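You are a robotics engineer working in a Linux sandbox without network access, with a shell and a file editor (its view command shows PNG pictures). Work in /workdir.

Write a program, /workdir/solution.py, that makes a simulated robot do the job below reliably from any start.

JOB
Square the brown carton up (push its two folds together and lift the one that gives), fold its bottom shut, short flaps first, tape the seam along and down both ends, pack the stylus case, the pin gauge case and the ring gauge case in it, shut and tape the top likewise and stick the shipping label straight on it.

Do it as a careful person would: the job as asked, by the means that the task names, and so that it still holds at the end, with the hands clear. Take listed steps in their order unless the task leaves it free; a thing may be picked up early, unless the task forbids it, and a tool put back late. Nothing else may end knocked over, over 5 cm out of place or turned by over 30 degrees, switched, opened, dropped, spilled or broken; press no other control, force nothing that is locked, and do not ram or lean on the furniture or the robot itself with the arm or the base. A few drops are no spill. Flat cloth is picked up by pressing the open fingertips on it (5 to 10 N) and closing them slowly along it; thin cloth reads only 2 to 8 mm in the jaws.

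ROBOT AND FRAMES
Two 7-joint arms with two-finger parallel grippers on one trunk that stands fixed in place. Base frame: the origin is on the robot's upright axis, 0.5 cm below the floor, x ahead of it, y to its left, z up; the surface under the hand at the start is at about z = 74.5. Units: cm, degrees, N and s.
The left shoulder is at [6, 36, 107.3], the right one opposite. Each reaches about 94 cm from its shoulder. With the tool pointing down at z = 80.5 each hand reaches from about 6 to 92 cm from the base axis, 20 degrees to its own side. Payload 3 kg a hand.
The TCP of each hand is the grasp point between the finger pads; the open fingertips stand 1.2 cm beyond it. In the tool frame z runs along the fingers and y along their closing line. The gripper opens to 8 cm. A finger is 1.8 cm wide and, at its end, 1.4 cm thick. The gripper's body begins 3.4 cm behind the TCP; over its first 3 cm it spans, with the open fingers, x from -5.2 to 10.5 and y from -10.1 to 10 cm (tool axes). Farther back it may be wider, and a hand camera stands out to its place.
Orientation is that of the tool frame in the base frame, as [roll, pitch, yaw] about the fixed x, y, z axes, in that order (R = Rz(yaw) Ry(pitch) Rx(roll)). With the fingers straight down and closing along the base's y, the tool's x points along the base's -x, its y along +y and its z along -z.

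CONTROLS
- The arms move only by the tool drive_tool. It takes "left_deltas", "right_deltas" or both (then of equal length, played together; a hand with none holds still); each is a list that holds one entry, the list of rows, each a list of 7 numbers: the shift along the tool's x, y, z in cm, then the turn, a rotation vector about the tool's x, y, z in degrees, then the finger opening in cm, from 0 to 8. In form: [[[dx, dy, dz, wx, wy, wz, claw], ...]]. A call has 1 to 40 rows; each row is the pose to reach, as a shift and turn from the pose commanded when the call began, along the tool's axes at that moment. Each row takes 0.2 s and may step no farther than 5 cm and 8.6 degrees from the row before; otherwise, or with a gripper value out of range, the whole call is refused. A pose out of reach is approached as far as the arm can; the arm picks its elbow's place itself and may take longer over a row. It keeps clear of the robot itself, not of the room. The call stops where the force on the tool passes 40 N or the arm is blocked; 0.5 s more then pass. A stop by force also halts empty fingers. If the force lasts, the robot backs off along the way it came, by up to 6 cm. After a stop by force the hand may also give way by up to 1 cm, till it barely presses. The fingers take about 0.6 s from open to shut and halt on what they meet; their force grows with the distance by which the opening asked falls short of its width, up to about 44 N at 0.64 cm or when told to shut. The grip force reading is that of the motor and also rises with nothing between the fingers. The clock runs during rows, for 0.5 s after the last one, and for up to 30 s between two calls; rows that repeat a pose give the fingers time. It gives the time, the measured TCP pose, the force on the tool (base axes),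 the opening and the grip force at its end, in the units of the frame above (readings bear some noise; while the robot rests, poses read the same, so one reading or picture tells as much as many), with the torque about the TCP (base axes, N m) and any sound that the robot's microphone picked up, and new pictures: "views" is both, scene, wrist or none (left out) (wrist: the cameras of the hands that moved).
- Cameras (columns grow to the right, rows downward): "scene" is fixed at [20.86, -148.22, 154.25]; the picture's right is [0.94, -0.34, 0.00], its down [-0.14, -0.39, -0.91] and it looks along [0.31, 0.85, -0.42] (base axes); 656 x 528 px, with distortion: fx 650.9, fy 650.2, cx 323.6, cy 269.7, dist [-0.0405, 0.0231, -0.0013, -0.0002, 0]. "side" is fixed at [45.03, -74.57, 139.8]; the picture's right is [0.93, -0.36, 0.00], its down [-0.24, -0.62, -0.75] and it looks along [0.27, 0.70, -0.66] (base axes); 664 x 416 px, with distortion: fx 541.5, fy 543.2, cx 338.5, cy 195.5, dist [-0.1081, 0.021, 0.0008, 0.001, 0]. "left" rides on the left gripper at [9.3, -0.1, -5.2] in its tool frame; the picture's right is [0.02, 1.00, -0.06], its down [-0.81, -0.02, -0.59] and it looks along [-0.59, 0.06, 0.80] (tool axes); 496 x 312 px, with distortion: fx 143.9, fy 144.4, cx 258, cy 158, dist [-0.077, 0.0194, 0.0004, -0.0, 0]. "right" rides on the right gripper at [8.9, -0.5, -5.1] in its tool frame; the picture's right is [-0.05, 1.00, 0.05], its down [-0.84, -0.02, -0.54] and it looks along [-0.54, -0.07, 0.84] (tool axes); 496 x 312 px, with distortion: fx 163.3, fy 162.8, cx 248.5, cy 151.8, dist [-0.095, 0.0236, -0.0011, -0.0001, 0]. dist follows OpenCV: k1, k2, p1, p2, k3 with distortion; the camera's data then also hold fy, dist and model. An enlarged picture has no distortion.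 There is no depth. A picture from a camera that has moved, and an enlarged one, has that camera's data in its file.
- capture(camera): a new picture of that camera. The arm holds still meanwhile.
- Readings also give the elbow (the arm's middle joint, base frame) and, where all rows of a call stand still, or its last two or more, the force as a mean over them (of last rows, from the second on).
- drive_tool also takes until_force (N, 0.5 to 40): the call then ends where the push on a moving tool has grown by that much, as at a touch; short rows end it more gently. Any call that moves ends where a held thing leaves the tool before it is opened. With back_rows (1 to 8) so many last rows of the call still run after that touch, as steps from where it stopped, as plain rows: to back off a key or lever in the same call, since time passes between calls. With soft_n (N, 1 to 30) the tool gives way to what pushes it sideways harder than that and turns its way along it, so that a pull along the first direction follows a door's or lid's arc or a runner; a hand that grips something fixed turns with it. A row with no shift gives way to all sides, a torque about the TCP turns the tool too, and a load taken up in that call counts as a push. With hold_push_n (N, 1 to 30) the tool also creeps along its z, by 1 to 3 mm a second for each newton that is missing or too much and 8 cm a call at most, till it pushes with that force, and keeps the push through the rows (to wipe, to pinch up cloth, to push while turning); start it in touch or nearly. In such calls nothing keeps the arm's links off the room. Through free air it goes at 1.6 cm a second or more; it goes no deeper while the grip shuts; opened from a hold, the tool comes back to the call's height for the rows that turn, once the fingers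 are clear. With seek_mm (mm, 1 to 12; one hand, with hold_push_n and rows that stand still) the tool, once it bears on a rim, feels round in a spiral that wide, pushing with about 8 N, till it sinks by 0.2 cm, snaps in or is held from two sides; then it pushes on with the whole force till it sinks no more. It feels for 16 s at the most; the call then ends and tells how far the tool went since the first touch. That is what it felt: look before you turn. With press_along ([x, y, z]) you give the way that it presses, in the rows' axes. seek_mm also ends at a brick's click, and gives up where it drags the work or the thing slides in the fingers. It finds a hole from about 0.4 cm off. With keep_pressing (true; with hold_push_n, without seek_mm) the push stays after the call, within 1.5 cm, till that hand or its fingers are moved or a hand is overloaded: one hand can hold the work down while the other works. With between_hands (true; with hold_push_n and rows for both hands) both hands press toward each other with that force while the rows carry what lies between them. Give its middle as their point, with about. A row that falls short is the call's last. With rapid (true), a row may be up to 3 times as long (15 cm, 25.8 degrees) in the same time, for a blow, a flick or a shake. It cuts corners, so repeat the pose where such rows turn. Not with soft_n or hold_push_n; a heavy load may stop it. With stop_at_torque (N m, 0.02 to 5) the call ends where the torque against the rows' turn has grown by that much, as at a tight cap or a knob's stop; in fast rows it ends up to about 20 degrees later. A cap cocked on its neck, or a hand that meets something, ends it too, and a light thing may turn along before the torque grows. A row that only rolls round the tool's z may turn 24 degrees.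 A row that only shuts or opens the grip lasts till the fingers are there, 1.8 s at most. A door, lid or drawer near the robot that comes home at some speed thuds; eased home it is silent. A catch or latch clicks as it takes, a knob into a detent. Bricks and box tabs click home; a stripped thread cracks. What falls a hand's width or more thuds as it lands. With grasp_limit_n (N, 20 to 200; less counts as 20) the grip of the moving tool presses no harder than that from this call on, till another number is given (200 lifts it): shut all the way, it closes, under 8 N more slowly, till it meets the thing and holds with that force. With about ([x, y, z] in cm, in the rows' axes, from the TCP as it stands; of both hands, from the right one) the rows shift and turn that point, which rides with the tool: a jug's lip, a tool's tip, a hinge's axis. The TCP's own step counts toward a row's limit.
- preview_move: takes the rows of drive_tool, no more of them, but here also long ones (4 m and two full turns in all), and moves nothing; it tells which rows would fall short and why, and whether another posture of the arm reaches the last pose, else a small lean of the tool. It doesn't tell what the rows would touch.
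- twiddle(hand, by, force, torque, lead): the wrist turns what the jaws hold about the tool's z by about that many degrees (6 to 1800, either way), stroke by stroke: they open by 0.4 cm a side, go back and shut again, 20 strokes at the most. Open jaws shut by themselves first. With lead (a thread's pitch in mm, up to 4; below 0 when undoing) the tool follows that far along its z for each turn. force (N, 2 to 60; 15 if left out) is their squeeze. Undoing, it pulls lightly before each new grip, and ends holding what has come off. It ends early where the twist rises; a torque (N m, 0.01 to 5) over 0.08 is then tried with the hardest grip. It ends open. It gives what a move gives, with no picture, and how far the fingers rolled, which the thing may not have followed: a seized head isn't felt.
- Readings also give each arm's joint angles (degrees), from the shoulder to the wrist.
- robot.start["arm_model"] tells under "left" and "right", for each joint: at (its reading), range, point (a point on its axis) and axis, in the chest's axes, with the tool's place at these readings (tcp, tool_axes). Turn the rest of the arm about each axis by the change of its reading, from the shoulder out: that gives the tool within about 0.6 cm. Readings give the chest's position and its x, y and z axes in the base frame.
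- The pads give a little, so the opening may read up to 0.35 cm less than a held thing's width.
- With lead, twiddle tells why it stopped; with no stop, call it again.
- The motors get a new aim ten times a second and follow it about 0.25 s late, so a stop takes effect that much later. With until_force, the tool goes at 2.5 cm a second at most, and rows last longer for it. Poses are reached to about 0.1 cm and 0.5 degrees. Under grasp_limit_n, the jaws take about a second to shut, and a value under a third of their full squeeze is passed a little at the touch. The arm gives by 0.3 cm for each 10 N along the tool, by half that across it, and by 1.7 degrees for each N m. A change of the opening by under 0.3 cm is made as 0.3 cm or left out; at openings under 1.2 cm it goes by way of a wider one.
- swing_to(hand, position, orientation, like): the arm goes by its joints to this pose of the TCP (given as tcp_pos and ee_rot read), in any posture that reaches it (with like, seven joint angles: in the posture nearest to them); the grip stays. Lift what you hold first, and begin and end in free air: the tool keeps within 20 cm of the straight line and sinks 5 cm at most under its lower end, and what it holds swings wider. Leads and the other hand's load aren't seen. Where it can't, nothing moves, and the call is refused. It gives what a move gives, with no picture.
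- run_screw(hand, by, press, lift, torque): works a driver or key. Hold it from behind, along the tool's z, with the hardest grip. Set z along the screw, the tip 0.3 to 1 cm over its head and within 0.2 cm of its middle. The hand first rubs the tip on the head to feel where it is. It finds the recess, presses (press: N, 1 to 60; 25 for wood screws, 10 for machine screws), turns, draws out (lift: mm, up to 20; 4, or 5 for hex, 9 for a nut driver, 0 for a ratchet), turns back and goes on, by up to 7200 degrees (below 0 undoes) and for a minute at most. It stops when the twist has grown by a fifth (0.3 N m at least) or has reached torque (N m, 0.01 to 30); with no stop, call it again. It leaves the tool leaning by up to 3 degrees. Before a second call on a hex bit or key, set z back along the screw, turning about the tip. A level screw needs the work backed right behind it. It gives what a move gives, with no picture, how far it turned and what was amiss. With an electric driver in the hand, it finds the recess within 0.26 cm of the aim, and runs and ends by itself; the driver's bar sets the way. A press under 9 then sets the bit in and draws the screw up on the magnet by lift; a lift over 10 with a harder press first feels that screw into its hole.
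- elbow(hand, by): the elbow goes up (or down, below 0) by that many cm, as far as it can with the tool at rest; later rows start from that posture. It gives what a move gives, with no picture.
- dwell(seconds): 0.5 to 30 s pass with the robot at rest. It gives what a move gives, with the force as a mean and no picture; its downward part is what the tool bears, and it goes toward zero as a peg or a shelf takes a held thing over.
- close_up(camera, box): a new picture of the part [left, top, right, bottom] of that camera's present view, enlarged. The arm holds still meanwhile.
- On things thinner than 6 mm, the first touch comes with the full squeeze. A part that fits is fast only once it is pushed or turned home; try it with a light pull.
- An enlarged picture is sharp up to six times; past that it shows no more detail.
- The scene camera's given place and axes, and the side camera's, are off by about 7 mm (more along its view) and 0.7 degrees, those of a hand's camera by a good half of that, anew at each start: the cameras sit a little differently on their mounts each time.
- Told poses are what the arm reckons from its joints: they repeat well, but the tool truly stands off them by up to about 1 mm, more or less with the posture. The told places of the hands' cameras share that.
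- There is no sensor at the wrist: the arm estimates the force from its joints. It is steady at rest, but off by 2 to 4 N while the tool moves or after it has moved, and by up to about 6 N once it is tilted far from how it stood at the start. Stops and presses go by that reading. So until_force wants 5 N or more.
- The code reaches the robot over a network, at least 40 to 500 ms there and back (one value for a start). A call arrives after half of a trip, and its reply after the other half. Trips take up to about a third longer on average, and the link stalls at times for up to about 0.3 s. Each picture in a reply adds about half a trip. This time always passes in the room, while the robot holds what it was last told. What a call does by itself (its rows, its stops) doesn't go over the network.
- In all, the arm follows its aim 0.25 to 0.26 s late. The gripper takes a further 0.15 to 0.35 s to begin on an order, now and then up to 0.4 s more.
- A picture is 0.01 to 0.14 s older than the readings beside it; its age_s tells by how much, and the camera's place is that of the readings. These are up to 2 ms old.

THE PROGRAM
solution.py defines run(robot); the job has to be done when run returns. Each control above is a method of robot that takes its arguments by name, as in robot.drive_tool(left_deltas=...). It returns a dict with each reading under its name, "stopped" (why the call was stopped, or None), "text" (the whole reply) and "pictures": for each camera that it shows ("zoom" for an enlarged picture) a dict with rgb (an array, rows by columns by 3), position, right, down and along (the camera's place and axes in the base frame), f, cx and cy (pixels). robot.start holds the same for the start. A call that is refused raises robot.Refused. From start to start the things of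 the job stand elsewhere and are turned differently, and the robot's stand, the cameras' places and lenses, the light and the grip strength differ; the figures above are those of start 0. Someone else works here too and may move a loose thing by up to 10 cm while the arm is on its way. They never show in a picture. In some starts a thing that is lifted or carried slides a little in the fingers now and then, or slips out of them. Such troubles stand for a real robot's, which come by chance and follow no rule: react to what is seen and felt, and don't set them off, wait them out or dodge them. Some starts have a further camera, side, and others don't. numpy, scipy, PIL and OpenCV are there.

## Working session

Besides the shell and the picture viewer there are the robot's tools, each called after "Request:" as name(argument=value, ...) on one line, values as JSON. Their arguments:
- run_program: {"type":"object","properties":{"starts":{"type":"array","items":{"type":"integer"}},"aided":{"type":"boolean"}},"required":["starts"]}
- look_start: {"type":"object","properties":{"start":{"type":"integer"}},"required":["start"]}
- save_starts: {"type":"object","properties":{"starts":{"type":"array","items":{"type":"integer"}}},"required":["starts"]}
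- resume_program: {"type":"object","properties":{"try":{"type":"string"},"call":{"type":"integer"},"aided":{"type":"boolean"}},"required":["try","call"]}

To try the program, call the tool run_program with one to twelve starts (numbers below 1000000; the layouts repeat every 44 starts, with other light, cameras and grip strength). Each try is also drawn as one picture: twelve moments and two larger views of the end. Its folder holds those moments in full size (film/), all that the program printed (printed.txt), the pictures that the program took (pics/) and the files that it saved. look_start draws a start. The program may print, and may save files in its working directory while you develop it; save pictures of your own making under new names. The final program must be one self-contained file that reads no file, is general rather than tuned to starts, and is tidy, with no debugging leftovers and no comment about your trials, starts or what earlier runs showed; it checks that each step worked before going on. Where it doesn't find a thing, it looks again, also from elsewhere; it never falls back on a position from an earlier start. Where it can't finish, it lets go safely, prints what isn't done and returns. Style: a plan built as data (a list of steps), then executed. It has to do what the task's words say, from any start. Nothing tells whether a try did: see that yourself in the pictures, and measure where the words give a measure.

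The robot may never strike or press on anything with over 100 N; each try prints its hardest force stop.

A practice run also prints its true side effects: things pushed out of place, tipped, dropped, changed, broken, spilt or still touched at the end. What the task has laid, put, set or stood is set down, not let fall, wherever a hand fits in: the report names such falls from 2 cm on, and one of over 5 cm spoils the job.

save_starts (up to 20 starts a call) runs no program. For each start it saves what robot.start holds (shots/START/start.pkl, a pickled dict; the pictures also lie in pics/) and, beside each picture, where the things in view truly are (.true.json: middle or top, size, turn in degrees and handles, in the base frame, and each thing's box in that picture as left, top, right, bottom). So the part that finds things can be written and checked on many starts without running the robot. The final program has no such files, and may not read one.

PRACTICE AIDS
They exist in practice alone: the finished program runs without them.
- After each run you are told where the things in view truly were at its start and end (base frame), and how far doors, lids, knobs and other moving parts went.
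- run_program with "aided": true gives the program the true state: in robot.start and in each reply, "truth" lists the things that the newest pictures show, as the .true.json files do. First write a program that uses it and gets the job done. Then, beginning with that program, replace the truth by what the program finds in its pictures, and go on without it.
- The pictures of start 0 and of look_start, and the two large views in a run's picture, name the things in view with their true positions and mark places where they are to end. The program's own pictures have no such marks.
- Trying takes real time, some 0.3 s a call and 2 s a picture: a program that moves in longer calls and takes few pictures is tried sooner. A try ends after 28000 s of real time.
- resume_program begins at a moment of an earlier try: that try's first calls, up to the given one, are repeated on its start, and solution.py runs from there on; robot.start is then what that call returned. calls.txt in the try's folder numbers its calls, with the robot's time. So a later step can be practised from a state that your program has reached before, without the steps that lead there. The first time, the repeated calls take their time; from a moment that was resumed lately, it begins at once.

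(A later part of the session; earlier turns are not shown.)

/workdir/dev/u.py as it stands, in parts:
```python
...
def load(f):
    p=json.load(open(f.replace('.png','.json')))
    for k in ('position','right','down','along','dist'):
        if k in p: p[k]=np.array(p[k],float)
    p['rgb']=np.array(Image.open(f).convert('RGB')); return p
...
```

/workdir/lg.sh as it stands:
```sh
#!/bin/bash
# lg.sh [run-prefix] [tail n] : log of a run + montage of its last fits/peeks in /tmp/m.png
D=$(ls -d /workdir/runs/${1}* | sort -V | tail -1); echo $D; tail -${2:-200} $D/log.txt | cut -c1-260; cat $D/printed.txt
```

```bash
cd /workdir && ./lg.sh 0 5 | cut -c1-200; cat > dev/prev2.py <<'E'
import pickle,glob,re
out=pickle.load(open(sorted(glob.glob('/workdir/runs/*/prev.pkl'))[-1],'rb'))
def c(text):
    m=re.findall(r'short by ([\d.]+) cm and ([\d.]+) deg',text)
    j=''.join(sorted(set(re.findall(r'joint (\d) at',text))))
    if 'Refused' in text: return 'R'
    return '.' if not m else f"{j or '?'}:{max(float(a)+float(b)/4 for a,b in m):.0f}"
xs=sorted({k[4] for k in out}); print('x',xs)
for yaw in sorted({k[2] for k in out}):
    print('yaw',yaw)
    for y in sorted({k[3] for k in out}):
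        print(f'{y:3d}',' | '.join(' '.join(c(out[h,0,yaw,y,x])+'/'+c(out[h,1,yaw,y,x]) for x in xs) for h in 'RL'))
E
python3 dev/prev2.py
```

```text
/workdir/runs/097_start2
#32 t=50.1 r:[ 56.8 -15.2 120.2] e=0.14 F=[ 3 3 -1] g=0.0  
[36.2, -1.0, -35.7, 120.0, 79.7, 90.6, 60.7]
#33 t=157.5 r:[ 25.1 -61.8 120.2] e=0.26 F=[-2 0 -0] g=0.0  
#34 t=160.4 l:[ 37.9 22 114 ] e=0.10 F=[-0 1 -1] g=0.0  
== end (call 34)
x [44, 48, 52, 56, 60, 64]
yaw -12
-16 ?:14/?:11 ?:8/?:7 ?:2/?:2 ./?:2 ./. ./. | ./. ./. ./. ./. ./. ./.
-12 ?:12/?:9 ?:3/?:4 ?:5/?:3 ?:1/. ./. ./. | ./. ./. ./. ./. ./. ./.
 -8 ?:5/?:3 ?:8/?:2 ?:2/. ./. ./. ./. | ./. ./. ./. ./. ./. ./.
 -4 ?:7/?:1 ./5:2 ./. ./. ./. ./. | ./. ./. ./. ./. ./. ./.
  0 5:4/5:3 ./5:4 ./5:3 ./. ./. ./. | ./. ./. ./. ./. ./. ./.
  4 5:7/5:6 5:3/5:1 ./5:3 ./5:3 ./. ./. | ./. ./. ./. ./. ./. ./.
  8 5:10/5:7 5:6/5:5 5:4/5:6 ./5:1 ./. ./. | ./. ./. ./. ./. ./. ./.
 12 5:12/5:11 5:8/5:7 ?:2/5:3 5:2/5:3 ./5:1 ./. | ./. ./. ./. ./. ./. ./.
yaw 0
-16 4:15/4:15 4:9/4:10 4:3/4:5 4:3/4:5 ./4:2 ./. | ./. ./. ./. ./. ./. ./.
-12 4:13/4:14 4:8/4:8 4:1/4:3 4:1/4:3 ./. ./. | ./. ./. ./. ./. ./. ./.
 -8 ?:5/?:6 ?:1/?:1 ./?:1 ./. ./. ./. | ./. ./. ./. ./. ./. ./.
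 -4 ?:6/?:2 ?:3/?:2 ./. ./. ./. ./. | ./. ./. ./. ./. ./. ./.
  0 ?:4/?:2 ./. ./. ./. ./. ./. | ./. ./. ./. ./. ./. ./.
  4 ./. ./. ./. ./. ./. ./. | ./. ./. ./. ./. ./. ./.
  8 ./5:1 ./. ./. ./. ./. ?:3/?:1 | ./. ./. ./. ./. ./. ./.
 12 ./5:1 ./. ./. ./. ./. ?:2/?:3 | ./. ./. ./. ./. ./. ./.
yaw 12
-16 4:9/4:9 4:3/4:3 4:0/4:3 ./. ./. ?:3/?:1 | ./. ./. ./. ./. ./. ./.
-12 4:9/4:9 4:3/4:4 4:2/4:4 ./4:2 ./. ?:0/?:1 | ./. ./. ./. ./. ./. ./.
 -8 4:8/4:9 4:2/4:3 4:2/4:4 ./4:1 ./. ?:1/?:2 | ./. ./. ./. ./. ./. ./.
 -4 4:6/4:6 4:5/4:1 4:2/4:2 ./. ./. ?:2/?:3 | ./. ./. ./. ./. ./. ./.
  0 ./?:3 ./?:1 ./. ./. ./. ?:3/?:4 | ./. ./. ./. ./. ./. ./.
  4 ./?:2 ./. ./. ./. ./. ?:4/?:5 | ./. ./. ./. ./. ./. ./.
  8 ./. ./. ./. ./. ?:1/?:2 ?:6/?:6 | ./. ./. ./. ./. ./. ./.
 12 ./. ./. ./. ./. ?:3/?:4 ?:8/?:8 | ./. ./. ./. ./. ./. ./.
yaw 24
-16 ?:1/?:2 ./. ./. ./. ./?:0 ?:4/?:5 | ./. ./. ./. ./. ./. ./.
-12 4:5/?:5 ./?:0 ./. ./. ?:1/?:1 ?:5/?:5 | ./. ./. ./. ./. ./. ./.
 -8 4:4/4:1 ./4:1 ./. ./. ?:1/?:2 ?:5/?:6 | ./. ./. ./. ./. ./. ./.
 -4 4:6/4:1 ./4:1 ./. ./. ?:2/?:2 ?:6/?:7 | ./. ./. ./. ./. ./. ./.
  0 4:4/4:6 ./4:0 ./. ./. ?:4/?:4 ?:8/?:8 | ./. ./. ./. ./. ./. ./.
  4 4:1/4:3 ./4:1 ./. ?:0/?:1 ?:5/?:5 ?:9/?:9 | ./. ./. ./. ./. ./. ./.
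  8 ./4:1 ./. ./. ?:2/?:3 ?:7/?:7 ?:11/?:11 | ./. ./. ./. ./. ./. ./.
 12 ./. ./. ./?:1 ?:5/?:5 ?:9/?:9 ?:13/?:13 | ./. ./. ./. ./. ./. ./.
```

```bash
cd /workdir && wc src/*.py && cat src/10_geom.py src/20_rig.py
```

```text
  123   441  3048 src/10_geom.py
  134   725  6521 src/20_rig.py
  116   827  5527 src/25_shapes.py
  213  1398 11038 src/30_vision.py
  141   980  7502 src/40_find.py
  230  1989 12680 src/45_ways.py
  108   729  6063 src/50_bench.py
  339  2161 18134 src/60_job.py
  302  1828 15950 src/70_steps.py
   49   187  1821 src/90_plan.py
 1755 11265 88284 total
"""Square up a carton, shut and tape its bottom, pack three cases, shut and tape its top and label it.

The job is the list PLAN at the end of this file. Units are cm, degrees, N and s; poses are 4 x 4 matrices
in the base frame.
"""
from collections import namedtuple
from copy import copy
from itertools import product

import cv2
import numpy as np
from scipy import ndimage
from scipy.spatial.transform import Rotation

X, Y, Z = np.eye(3)
LEFT, RIGHT = HANDS = ('left', 'right')
SIDE = {LEFT: 1, RIGHT: -1}
OTHER = {LEFT: RIGHT, RIGHT: LEFT}


class Failed(Exception):
    """A step did not do what it should."""


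class OutOfReach(Failed):
    """An arm could not follow its way."""


# ---------------------------------------------------------------- geometry

def sin(degrees):
    return np.sin(np.radians(degrees))


def cos(degrees):
    return np.cos(np.radians(degrees))


def wrap(degrees, period=360):
    return (degrees + period / 2) % period - period / 2


def ramp(value, zero, one):
    return np.clip((value - zero) / (one - zero), 0, 1)


def unit(v):
    return np.asarray(v, float) / np.linalg.norm(v)


def heading(yaw):
    return np.array([cos(yaw), sin(yaw), 0.])


def bearing(v):
    return np.degrees(np.arctan2(v[1], v[0]))


def rot(axis, degrees):
    return cv2.Rodrigues(unit(axis) * np.radians(degrees))[0]


def pose(place, turn=np.eye(3)):
    T = np.eye(4)
    T[:3, :3], T[:3, 3] = turn, place
    return T


def level(x, y, z, yaw):
    return pose([x, y, z], rot(Z, yaw))


def inverse(T):
    return pose(-T[:3, :3].T @ T[:3, 3], T[:3, :3].T)


def apply(T, points):
    return np.asarray(points, float) @ T[:3, :3].T + T[:3, 3]


def spread(frames, points):
    """The points in each of many frames."""
    return points @ np.swapaxes(frames[..., :3, :3], -1, -2) + frames[..., None, :3, 3]


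def axes(z, x):
    """The tool's turn with its fingers along z and its camera toward x."""
    z = unit(z)
    x = unit(x - z * (x @ z))
    return np.column_stack([x, np.cross(z, x), z])


def down(yaw):
    """Fingers straight down, the camera looking along the yaw."""
    return axes(-Z, -heading(yaw))


def leaning(toward, lean):
    """Fingers tipped out of the vertical toward a level direction, the camera on the upper side."""
    return axes(toward * sin(lean) - Z * cos(lean), toward * cos(lean) + Z * sin(lean))


def shifted(T, by):
    return pose(T[:3, 3] + by, T[:3, :3])


def apart(A, B):
    """The distance and the angle between two poses."""
    turn = np.clip((np.trace(A[:3, :3].T @ B[:3, :3]) - 1) / 2, -1, 1)
    return np.linalg.norm(A[:3, 3] - B[:3, 3]), np.degrees(np.arccos(turn))


def blend(A, B, share):
    turn = cv2.Rodrigues(A[:3, :3].T @ B[:3, :3])[0]
    return pose(A[:3, 3] + share * (B[:3, 3] - A[:3, 3]), A[:3, :3] @ cv2.Rodrigues(share * turn)[0])


def block(xs, ys, zs):
    return np.array(list(product(xs, ys, zs)), float)


def drum(x, y, radius, zs):
    return np.array([[x + radius * cos(a), y + radius * sin(a), z] for a in range(0, 360, 18) for z in zs])


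# ---------------------------------------------------------------- the robot

FINGERTIP = 1.2
SHOULDER = {hand: np.array([6, 36 * SIDE[hand], 107.3]) for hand in HANDS}
POSTURE = [0., 0., 0., 120., 0., 60., 0.]


def stretch(hand, tools):
    """How far the wrist is from the shoulder, for one tool pose or many."""
    along = tools[..., :3, 2]
    arm = tools[..., :3, 3] - 20.7 * along - SHOULDER[hand]
    return np.hypot((arm * along).sum(-1), np.linalg.norm(np.cross(arm, along), axis=-1) - 8.8)


def within(hand, T, longest):
    """A pose, drawn toward the shoulder until the arm is stretched no farther than that."""
    options = np.array([shifted(T, -by * heading(bearing(T[:3, 3] - SHOULDER[hand]))) for by in range(30)])
    return options[np.maximum(stretch(hand, options), longest).argmin()]


def rows(start, way):
    """A list of (pose, opening) as the rows that the robot takes."""
    steps = [(inverse(start) @ T, opening) for T, opening in way]
    return [[[float(v) for v in (*D[:3, 3], *Rotation.from_matrix(D[:3, :3]).as_rotvec(degrees=True), opening)]
             for D, opening in steps]]


class Rig:
    """The two hands and their cameras, driven by poses."""

    def __init__(self, robot):
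        self.robot, self.reading, self.heard = robot, robot.start, ''
        self.aim = {hand: self.tool(hand) for hand in HANDS}
        self.claw = {hand: 8. for hand in HANDS}
        self.eyes = {hand: {'mount': np.zeros(6)} for hand in HANDS}

    def tool(self, hand):
        turn = Rotation.from_euler('xyz', self.reading[hand + '_ee_rot'], degrees=True)
        return pose(self.reading[hand + '_tcp_pos'], turn.as_matrix())

    def force(self, hand):
        return np.array(self.reading[hand + '_contact_force'])

    def squeeze(self):
        """How hard the hands press toward each other."""
        return (self.force(LEFT) - self.force(RIGHT)) @ unit((self.tool(LEFT) - self.tool(RIGHT))[:3, 3]) / 2

    def opening(self, hand):
        return self.reading[hand + '_finger_gap']

    def call(self, control, **arguments):
        try:
            reply = getattr(self.robot, control)(**arguments)
        except self.robot.Refused as refusal:
            raise Failed(f'{control} was refused: {refusal}') from None
        if 'left_tcp_pos' in reply:
            self.reading = reply
            self.heard += ' '.join(line for line in reply['text'].splitlines() if line.startswith('heard'))
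        return reply

    def move(self, ways, speed=20, spin=42, **options):
        """Lead the hands in step through their stations, each a pose or (pose, opening).

        Speed is in cm/s and spin in degrees/s. Tells whether a touch that was asked for ended the move."""
        ways = {hand: way if isinstance(way, list) else [way] for hand, way in ways.items()}
        paths = {hand: [(self.aim[hand], self.claw[hand])] for hand in ways}
        for k in range(max(map(len, ways.values()))):
            legs = {}
            for hand, way in ways.items():
                start, opening = paths[hand][-1]
                goal = way[min(k, len(way) - 1)]
                legs[hand] = (start, *goal) if isinstance(goal, tuple) else (start, goal, opening)
            seconds = max(np.divide(apart(start, goal), (speed, spin)).max() for start, goal, _ in legs.values())
            count = max(int(np.ceil(seconds / .2)), 1)
            for hand, (start, goal, opening) in legs.items():
                paths[hand] += [(blend(start, goal, (n + 1) / count), opening) for n in range(count)]
        paths = {hand: path[1:] for hand, path in paths.items()}
        while all(paths.values()):
            count = min([40] + [k for hand, path in paths.items() for k, (T, _) in enumerate(path[:40])
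                                if apart(self.aim[hand], T)[1] > 165])
            if self.drive({hand: path[:count] for hand, path in paths.items()}, options):
                return True
            paths = {hand: path[count:] for hand, path in paths.items()}
        return False

    def drive(self, paths, options):
        deltas = {hand + '_deltas': rows(self.aim[hand], path) for hand, path in paths.items()}
        reply = self.call('drive_tool', **deltas, **options)
        stopped, short = reply['stopped'], False
        for hand, path in paths.items():
            self.aim[hand], self.claw[hand] = path[-1]
            distance, angle = apart(self.aim[hand], self.tool(hand))
            beyond = f'{hand} hand out of reach' in reply['text']
            short |= beyond and (distance > 1.2 or angle > 6)
            if stopped or (distance > .35 or angle > 1.5) and (beyond or np.linalg.norm(self.force(hand)) < 4):
                self.aim[hand] = self.tool(hand)
        if stopped and 'as was asked' not in stopped:
            raise Failed(stopped)
        if short and not stopped:
            raise OutOfReach('a pose is out of reach')
        return bool(stopped)

    def shift(self, hand, by, speed=20, **options):
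        return self.move({hand: shifted(self.aim[hand], by)}, speed, **options)

    def wait(self, seconds):
        self.call('dwell', seconds=seconds)

    def grip(self, hand, opening, **options):
        self.move({hand: [(self.aim[hand], opening)] * 3}, **options)
        return self.opening(hand)

    def swing(self, hand, T):
        """Go to a pose by the joints, into the arm's easiest posture."""
        self.call('swing_to', hand=hand, position=T[:3, 3].tolist(), like=POSTURE,
                  orientation=Rotation.from_matrix(T[:3, :3]).as_euler('xyz', degrees=True).tolist())
        self.aim[hand] = self.tool(hand)

    def look(self, hand, at=None):
        """A picture of a hand's camera, enlarged round some points if they are given."""
        eye, tool = self.eyes[hand], self.tool(hand)
        if at is None:
            picture = self.call('capture', camera=hand)['pictures'][hand]
            eye['last'] = View(picture, self.tool(hand), self.opening(hand), eye)
            return eye['last']
        last = eye['last']
        pixels = last.pixels(last.flat(apply(last.tool @ inverse(tool), at)))
        size = np.array(last.clear.shape[::-1])
        half = size * np.clip((np.ptp(pixels, axis=0) / size).max() * .75, 1 / 12, 1 / 2)
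        middle = np.clip((pixels.min(0) + pixels.max(0)) / 2, half, size - half)
        box = np.r_[middle - half, middle + half].round().astype(int).tolist()
        return View(self.call('close_up', camera=hand, box=box)['pictures']['zoom'], tool, self.opening(hand), eye)
```

```bash
cd /workdir && cat src/45_ways.py src/50_bench.py
```

```text
# ---------------------------------------------------------------- the hands' stations, in the carton's frame

def placed(frame, stations):
    """Stations (pose, opening) of a frame, in the base frame."""
    if isinstance(stations, dict):
        return {hand: placed(frame, way) for hand, way in stations.items()}
    if isinstance(stations, list):
        return [placed(frame, station) for station in stations]
    return frame @ stations[0], stations[1]


def moved(station, by):
    return shifted(station[0], by), station[1]


def touching(turn, point, push):
    """The pose in which the fingertips' foremost edge pushes on a point."""
    edge = turn @ [.7 * np.sign(round(turn[:, 0] @ push, 6)), 0, 1]
    return pose(point - .2 * push - edge, turn)


def eyeing(target, yaw, slant, distance):
    """The pose whose camera looks at a target along a yaw, slanted out of the vertical."""
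    turn = rot(Z, yaw) @ rot(Y, 34 - slant) @ down(0)
    return pose(target - distance * (heading(yaw) * sin(slant) - Z * cos(slant)) - turn @ [9, 0, -5], turn)


def stop_fold(size, squeeze, corner=0):
    """The left fingers as a stop for the lower fold. The carton only buckles open if they meet its very middle."""
    height, lean = (np.interp(corner, (12, 60, 76), run) for run in ((.5, .9, 2.2), (10, 20, 27)))
    turn = rot(Y, -lean) @ down(0)
    return pose([squeeze - (size.length + size.width) / 2, 0, height] - turn @ [-.75, 0, 1.05], turn), 4


def lift_fold(size, corner, offset):
    """The edge of the right hand's outer pad on the fold that gives."""
    lean, opening = np.interp(corner, (12, 56, 76), (10, 24, 11)), np.interp(corner, (12, 64), (8, 4))
    fold = np.array([(size.length - size.width) / 2 + size.width * cos(corner), 0, .4 + size.width * sin(corner)])
    turn = axes(-X * sin(lean) - Z * cos(lean), -Y)
    return pose(fold + offset - turn @ [0, -opening / 2, FINGERTIP], turn), opening


def raise_tube(size, corner, tilt, lift):
    """The right hand on a short bottom flap of the carton while that is tipped upright."""
    across = heading(corner)
    pinch = pose((size.length / 2 + .2 / sin(corner)) * X + 2.7 * across + (size.tube - 1.1) * Z,
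                 axes(-Z - across, -across))
    return shifted(tipped(size, corner, tilt) @ pinch, lift * Z)


def push_short(size, rim, hand, bend, off=0.):
    """One fingertip rolls on a short flap, the other stands round the sharp corner so that the carton can't turn away.

    The fingertip bears beside the flap's middle until the carton is square, and nearer to it from then on.
    At the top of the carton, which is square already, both fingertips bear on the flap."""
    inward, opening = -SIDE[hand] * X, size.width / 2 - 1.5 + np.clip(off - 1.2, 0, 1.5)
    along, push = inward * sin(bend) + Z * cos(bend), inward * cos(bend) - Z * sin(bend)
    turn = leaning(inward, 68)
    aside, yaw = (2.2, np.interp(bend, (17, 40), (10, -1))) if rim > size.height + 1 else (-opening / 2, 0)
    hinge = (rim - .4) * Z + SIDE[hand] * ([size.length / 2 + .2, aside, 0] + opening / 2 * heading(90 + yaw))
    edge = hinge + 3.2 * along - (.4 + off + 1.4 * sin(max(22 - bend, 0))) * push
    return pose(edge - turn @ [-.7, 0, 1], rot(Z, yaw) @ turn), opening


def hold_down(span, flap, rest, last, side):
    """The way of a hand whose two fingertips follow the edges of two facing flaps down from their rest.

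    Where the edges stand farther apart than the fingertips, one of them is brought in first."""
    def edge(y, bend):
        return y * (span / 2 + .2) * Y + rot(X, y * bend) @ [0, .2 * y, flap - .1] - .45 * Z

    def gap(first, second):
        return edge(side, first) - edge(-side, second)

    def astride(first, second):
        across = gap(first, second)
        return pose(edge(side, first) - across / 2, axes(side * np.cross(across, X), -X)) @ pose(-FINGERTIP * Z)
    ahead = next((bend for bend in np.arange(rest, 75) if np.linalg.norm(gap(bend, rest)) < 9.1), 75)
    poised = shifted(astride(ahead, rest), -edge(side, ahead))
    bends = [(max(bend, ahead), bend) for bend in rest + (last - rest) * np.linspace(0, 1, 32) ** 2]
    gaps = np.linalg.norm([gap(*pair) for pair in bends], axis=1)
    return ([(pose(edge(side, bend), rot(X, -6 * side)) @ poised, 8) for bend in np.linspace(rest - 2, ahead, 6)]
            + [(astride(*pair), opening) for pair, opening in zip(bends, np.clip(8 + gaps - gaps[0], 1.5, 8))])


def hold_shorts(size, rim):
    return placed(level(0, size.width / 2 - 4.2, rim - .4, -90), hold_down(size.length, size.flap, 54, 95, -1))


def hold_longs(size, rim, rest=40):
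    return placed(pose([1.8 - size.length / 2, 0, rim]), hold_down(size.width, size.flap, rest, 90, 1))


def ride_long(size, rim, hand, bend, off=None):
    """A hand's fingers lying on a long flap's edge. They bear down on it, which keeps the carton from tipping."""
    inward = -SIDE[hand] * Y
    along, push = inward * sin(bend) + Z * cos(bend), inward * cos(bend) - Z * sin(bend)
    turn = leaning(inward, np.interp(bend, (10, 45, 70, 90), (86, 72, 62, 46)))
    off = -np.interp(bend, (12, 30, 50, 80), (.8, .5, .3, .2)) if off is None else off
    point = -(size.width / 2 + .2) * inward + (rim + off) * Z + size.flap * along - .2 * push
    return pose(point - turn @ [-.9, 0, .2], turn), 8


def roll_tape(grasp, x, z, tilt):
    """The right hand with the gun upright over the seam and the middle of its roller at x and z."""
    turn = rot(Y, tilt) @ np.column_stack([-Z, X, -Y])
    return pose([x, 0, z] - turn @ ROLLER, turn) @ grasp, 0


def show_gun(size, grasp):
    """The gun upright beside the carton, clear of its flaps."""
    return moved(roll_tape(grasp, 0, size.tube + 3, 0), -12 * Y)


def tape_course(size, rim):
    """The roller's course as (x, z, tilt): to the far wall, up it, along the seam, down the near wall, to the cut."""
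    end, top = size.length / 2 + .4, rim + .2
    return {'start': [(end + 3, top + 4, 5), (end + 3, top - 5, 5)],
            'up': [(end + .3, top - 5, 2), (end + .3, top, 2), (end + .3, top + 1.3, -3), (end - 1.2, top + 1.25, -5),
                   (end - 2.2, top + 1, -5), (end - 3, top + 1, -5)],
            'along': [(0, top + .9, -35), (2.2 - end, top + .6, -55)],
            'down': [(-end - .75, top + .6, -60), (-end - 2, top + .1, -62), (-end - 2.2, top - 1.6, -65),
                     (-end - 1.3, top - 1.8, -65), (-end - 1.2, top - 5.2, -65)],
            'cut': [(-end - 1.3, top - 5.2, tilt) for tilt in (-55, -45, -35)],
            'off': [(-end - 5, top - 4.5, -35), (-end - 5, top + 4, -35)]}


def steady(size, rim):
    """The left hand on a long flap, beside the tape."""
    return pose([0, size.width / 2 - 1.2, rim + 1.25], leaning(-Y, 45)), 7


def roll_over(size, hand, turn, roll, lift, off):
    """The hands astride two opposite corners, while the carton is turned and rolled about that diagonal.

    Only the pads hold on the card, and on a corner they touch it however the fingers are tilted."""
    corner, inward = np.array([size.length / 2 + .4, size.width / 2 + .4, 0]), -SIDE[hand] * heading(45)
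    tilt, height = (np.interp(roll, (0, 180), run) for run in ((35, -20), (size.flap + 1.8, size.height - 1.3)))
    fingers = axes(inward * cos(tilt) - Z * sin(tilt), -Z)
    hold = pose(SIDE[hand] * corner + (1.5 - off - .85 * abs(sin(tilt))) * inward - FINGERTIP * fingers[:, 2], fingers)
    return pose((height + lift) * Z, rot(Z, turn) @ rot(corner, roll)) @ hold, 3


def top_flap(size, hand, long):
    """The frame of the hinge of the short or long top flap that a hand works on; its x points outward."""
    outward = SIDE[hand] * (-Y if long else X)
    return pose((size[long] / 2 + .2) * outward + (size.height + .4 * long - .2) * Z, rot(Z, bearing(outward)))


def spread_flap(size, hand, long, flare, off=0.):
    """The fingertips inside a top flap, bending it outward."""
    push, _, along = rot(Y, flare).T
    point = (size.flap - 1.8) * along - (.2 + off) * push
    return top_flap(size, hand, long) @ touching(rot(Y, 20) @ down(180), point, push), 5


def gather_flap(size, hand, long, flare, off=0.):
    """Nearly upright fingers on the edge of a spread flap. From beneath they would lift the carton instead."""
    lean, overlap = np.interp(flare, (-25, 10, 40, 75), (22, 8, 8, 22)), np.interp(flare, (30, 70), (1.5, 2.3))
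    turn = rot(Y, lean) @ down(180)
    edge = size.flap * rot(Y, flare)[:, 2] - overlap * rot(Y, min(flare, lean))[:, 2] + (.2 + off) * X
    return top_flap(size, hand, long) @ pose(edge - turn @ [-.9, 0, FINGERTIP], turn), 5


def berths(size, name, scale, grasp):
    """The two poses, facing either way, in which a hand brings a case nearest to its place on the carton's floor.

    The cases lie across the carton in a row. The gripper is too long to enter, but tilted it dips in with one end."""
    gap = min((size.length - scale * sum(WIDTHS[case] for case in CASES) - 1) / 2, 3)
    length, width, height = np.multiply(CASES[name], scale)
    end = size.length / 2 - gap - width / 2
    x = {STYLI: end, PINS: -end, RING: scale * (WIDTHS[PINS] - WIDTHS[STYLI]) / 2}[name]
    points = np.r_[apply(grasp, hand_points(width + .7)), KINDS[name].shape(np.array([0, 0, 0, 0, scale]))[0]]
    across = np.linspace(-1, 1, 5) * max((size.width - length) / 2 - 1.2, 0)
    for yaw in (90, -90):
        frames = np.array([pose([x, y, 0], rot(X, hang) @ rot(Y, roll) @ rot(Z, yaw))
                           for y, hang, roll in product(across, range(-33, 34, 3), range(-21, 22, 3))])
        swept = spread(frames, points)
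        out = abs(swept[..., :2]) - np.divide(size[:2], 2) + .2
        below = np.where(out > 0, size.height + np.array([0, .4]) + .1 * np.minimum(out, size.flap), FLOOR).max(-1)
        lifts = (below - swept[..., 2]).max(1)
        yield shifted(frames[lifts.argmin()], lifts.min() * Z) @ grasp


# What a stage of the work needs: the hands' stations, the points that loads sweep, those that have to be on the
# bench, the carton's yaws, further points where no case may lie, and where the left hand stands while the right
# arm reaches past it.
Needs = namedtuple('Needs', 'stations swept footing yaws room holder', defaults=[np.zeros((0, 3))] * 2)


def needs_to_open(size):
    half, stand = (size.length + size.width) / 2, pose([(cos(57) - 1) * size.width / 2, 0, 0])
    footing = block(np.linspace(-half, half, 18), np.linspace(-size.tube / 2, size.tube / 2, 13), (0,))
    return Needs({LEFT: [stop_fold(size, -2), stop_fold(size, 0, 60), stop_fold(size, -3, 76)],
                  RIGHT: [lift_fold(size, 2, 2 * X), lift_fold(size, 64, X), lift_fold(size, 130, -Z)]
                  + [(stand @ raise_tube(size, 57, tilt, 0) @ pose(-3 * Z), 3) for tilt in (90, 45, 0)]},
                 np.r_[footing, block((-half - 4,), np.linspace(-12, 12, 13), (4,))], footing * .85, range(-122, -49, 6))


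def footing_of(size, margin=0.):
    return block(np.linspace(-1, 1, 12), np.linspace(-1, 1, 9), (0,)) * [size.length / 2 + margin, size.width / 2 + margin, 0]


def needs_for_shorts(size, rim):
    stations = {hand: [push_short(size, rim, hand, 0, 4), push_short(size, rim, hand, 110)] for hand in HANDS}
    return Needs(stations, footing_of(size, 3), footing_of(size, 3), range(60, 109, 6))


def needs_to_seal(size, rim, grasp):
    course = [station for part in tape_course(size, rim).values() for station in (part[0], part[-1])]
    taping = [roll_tape(grasp, *station) for station in course]
    stations = {hand: [ride_long(size, rim, hand, bend) for bend in (0, 90)] for hand in HANDS}
    stations[LEFT] += [hold_shorts(size, rim)[-1], hold_longs(size, rim)[-1], steady(size, rim)]
    stations[RIGHT] += taping
    for hand in HANDS if rim > size.height + 1 else ():
        stations[hand] += [roll_over(size, hand, *step) for step in ((0, 0, 0, 3.5), (40, 90, 10, 0), (30, 180, 0, 3.5))]
    gun = np.concatenate([apply(T @ inverse(grasp), np.concatenate(GUN_PARTS)) for T, _ in taping])
    return Needs(stations, np.r_[footing_of(size, 3), gun], footing_of(size, 4), range(-12, 25, 6),
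                 holder=hold_longs(size, rim)[-1][0][None, :3, 3])


def needs_to_pack(size):
    stations = {hand: [station for long in (0, 1) for station in (
        spread_flap(size, hand, long, 0), spread_flap(size, hand, long, 140), gather_flap(size, hand, long, 80, 2))]
        for hand in HANDS}
    stations[LEFT] += [(pose([x, 0, 18], down(90)), 0) for x in (-8, 8)]
    room = np.concatenate([drum(x, 0, size.width + 5, (0,)) for x in (-3, 3)] + [footing_of(size, 5)])
    return Needs(stations, footing_of(size, 5), footing_of(size, 2), range(114, 151, 6), room)


# ---------------------------------------------------------------- room on the bench

def cells(points):
    return tuple(np.clip(np.int32(points[..., k] - AREA[0, 0, k] + .5), 0, AREA.shape[k] - 1) for k in (0, 1))


def lowest(points):
    """The lowest of the points over each patch of ground."""
    points = points[np.argsort(points[:, 2])]
    return points[np.unique(np.floor(points[:, :2] / 1.5), axis=0, return_index=True)[1]]


def sweep(stations):
    return np.concatenate([apply(T, hand_points(opening)) for T, opening in stations])


def strain(hand, tools, longest=66):
    """By how much the worst of some poses is too near to the shoulder or too far from it."""
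    lengths = stretch(hand, tools)
    return np.maximum(np.maximum(27 - lengths, lengths - longest), 0).max(-1)


class Bench:
    """What stands where on the bench, and where there is room to work."""

    def __init__(self, z, edge, leaflet, clutter, things):
        self.z, self.edge, self.clutter, self.things = z, edge, clutter, things
        frame, half = leaflet
        self.leaflet = [apply(frame, block((0, 4), (-half, half), (k - 1.5, k))) for k in np.arange(1.5, 29, 1.5)]
        self.clutter &= self.heights(self.bulk(things), 6) <= z

    def bulk(self, names):
        return [body for name in names for body in KINDS[name].bulk(self.things[name])]

    def fixtures(self):
        return self.leaflet + self.bulk(name for name in self.things if name not in CASES)

    def cases(self):
        return [name for name in CASES if name in self.things]

    def heights(self, bodies, margin):
        """How high the bodies reach within a margin of each cm of the area."""
        tops = np.zeros(AREA.shape[:2], np.float32)
        for body in sorted(bodies, key=lambda body: body[:, 2].max()):
            hull = cv2.convexHull(np.int32((body - AREA[0, 0])[:, 1::-1] * 16))
            cv2.fillConvexPoly(tops, hull, float(body[:, 2].max()), shift=4)
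        return cv2.dilate(tops, cv2.getStructuringElement(cv2.MORPH_ELLIPSE, (2 * margin + 1,) * 2))

    def crowding(self, bodies, points, margins=(1, 2, 4)):
        """For each set of points, the share of the margins round the bodies that it enters."""
        at = cells(points)
        return np.mean([(self.heights(bodies, m)[at] + m / 2 > points[..., 2]).any(-1) for m in margins], 0)

    def overhang(self, points):
        return np.maximum(self.edge[1] - points @ self.edge[0], 0).max(-1)

    def trouble(self, points, room):
        """What it costs to sweep each set of points: fixtures must stay clear, cases in the room have to be set aside."""
        return (40 * self.crowding(self.fixtures(), points) ** 3
                + sum(4 * self.crowding(self.bulk([name]), room, (2, 2, 2, 4)) for name in self.cases()))

    def in_the_way(self, points):
        return [name for name in self.cases() if self.crowding(self.bulk([name]), points, (2,))]

    def spot(self, needs, present, symmetry):
        """The best frame for a stage of the work, and the points that the stage sweeps there."""
        choices = block(range(40, 78, 2), range(-40, 21, 2), needs.yaws)
        yaw = np.mean(needs.yaws) + wrap(present[2] - np.mean(needs.yaws), symmetry)
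        choices = np.r_[choices, [[*present[:2], np.clip(yaw, needs.yaws[0] - 3, needs.yaws[-1] + 3)]]]
        frames = np.array([level(x, y, self.z, yaw) for x, y, yaw in choices])
        effort = np.linalg.norm(choices[:, :2] - present[:2], axis=1) + abs(choices[:, 2] - yaw) / 6
        costs = (.08 * effort + (effort > .1) + 4 * self.overhang(spread(frames, needs.footing))
                 + ((choices[:, 2] - np.mean(needs.yaws)) / 25) ** 2 + ((choices[:, 1] + 10) / 20) ** 2
                 + (np.minimum(spread(frames, needs.holder)[..., 1] + 14, 0) ** 2).sum(1))
        for hand, stations in needs.stations.items():
            costs += strain(hand, frames[:, None] @ np.array([T for T, _ in stations])) ** 2 / 2
        points = lowest(np.r_[needs.swept, sweep(needs.stations[LEFT] + needs.stations[RIGHT])])
        few, room = np.argsort(costs)[:1500], np.r_[points, needs.room]
        costs = costs[few] + self.trouble(spread(frames[few], points), spread(frames[few], room))
        best = frames[few[costs.argmin()]]
        self.cost = costs.min()
        return best, apply(best, room)

    def route(self, start, goal, footing):
        """Frames that slide a footing from one (x, y, yaw) to another, if need be turning it on a third spot."""
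        def steps(*stops):
            return np.concatenate([np.linspace(a, b, 9)[1:] for a, b in zip(stops, stops[1:])])
        routes = [steps(*np.linspace(start, goal, 4))]
        for via in (start + goal)[:2] / 2 + block(range(-15, 16, 3), range(-18, 19, 3), (0,))[:, :2]:
            routes.append(steps(start, np.r_[via, start[2]], np.r_[via, goal[2]], goal))
        routes = np.array(routes)
        frames = np.array([[level(x, y, self.z, yaw) for x, y, yaw in route] for route in routes])
        points = spread(frames[:, 1:], footing).reshape(len(routes), -1, 3)
        costs = (.1 * np.linalg.norm(np.diff(routes[..., :2], axis=1), axis=2).sum(1) + self.trouble(points, points)
                 + 40 * (self.heights(self.fixtures(), 0)[cells(points)] > self.z).sum(1) ** .5
                 + 4 * self.overhang(frames[..., :3, 3] - 9 * self.edge[0]))
        return list(frames[costs.argmin()]), points[costs.argmin()]

    def free_places(self, swept, bodies):
        """Places for a case on bare bench or mat, clear of swept points and bodies, each with its room."""
        taken = self.clutter | (self.heights(self.fixtures() + bodies, 2) > 0) | (AREA @ self.edge[0] < self.edge[1])
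        low = np.zeros_like(taken)
        low[cells(swept[swept[:, 2] < self.z + 7])] = True
        room, distance = ndimage.distance_transform_edt(~taken), ndimage.distance_transform_edt(~low)
        free = ((room >= 7) & (distance >= 10))[::2, ::2]
        return AREA[::2, ::2][free] + self.z * Z, (np.minimum(room, 10) + np.minimum(distance, 24) / 3)[::2, ::2][free]
```

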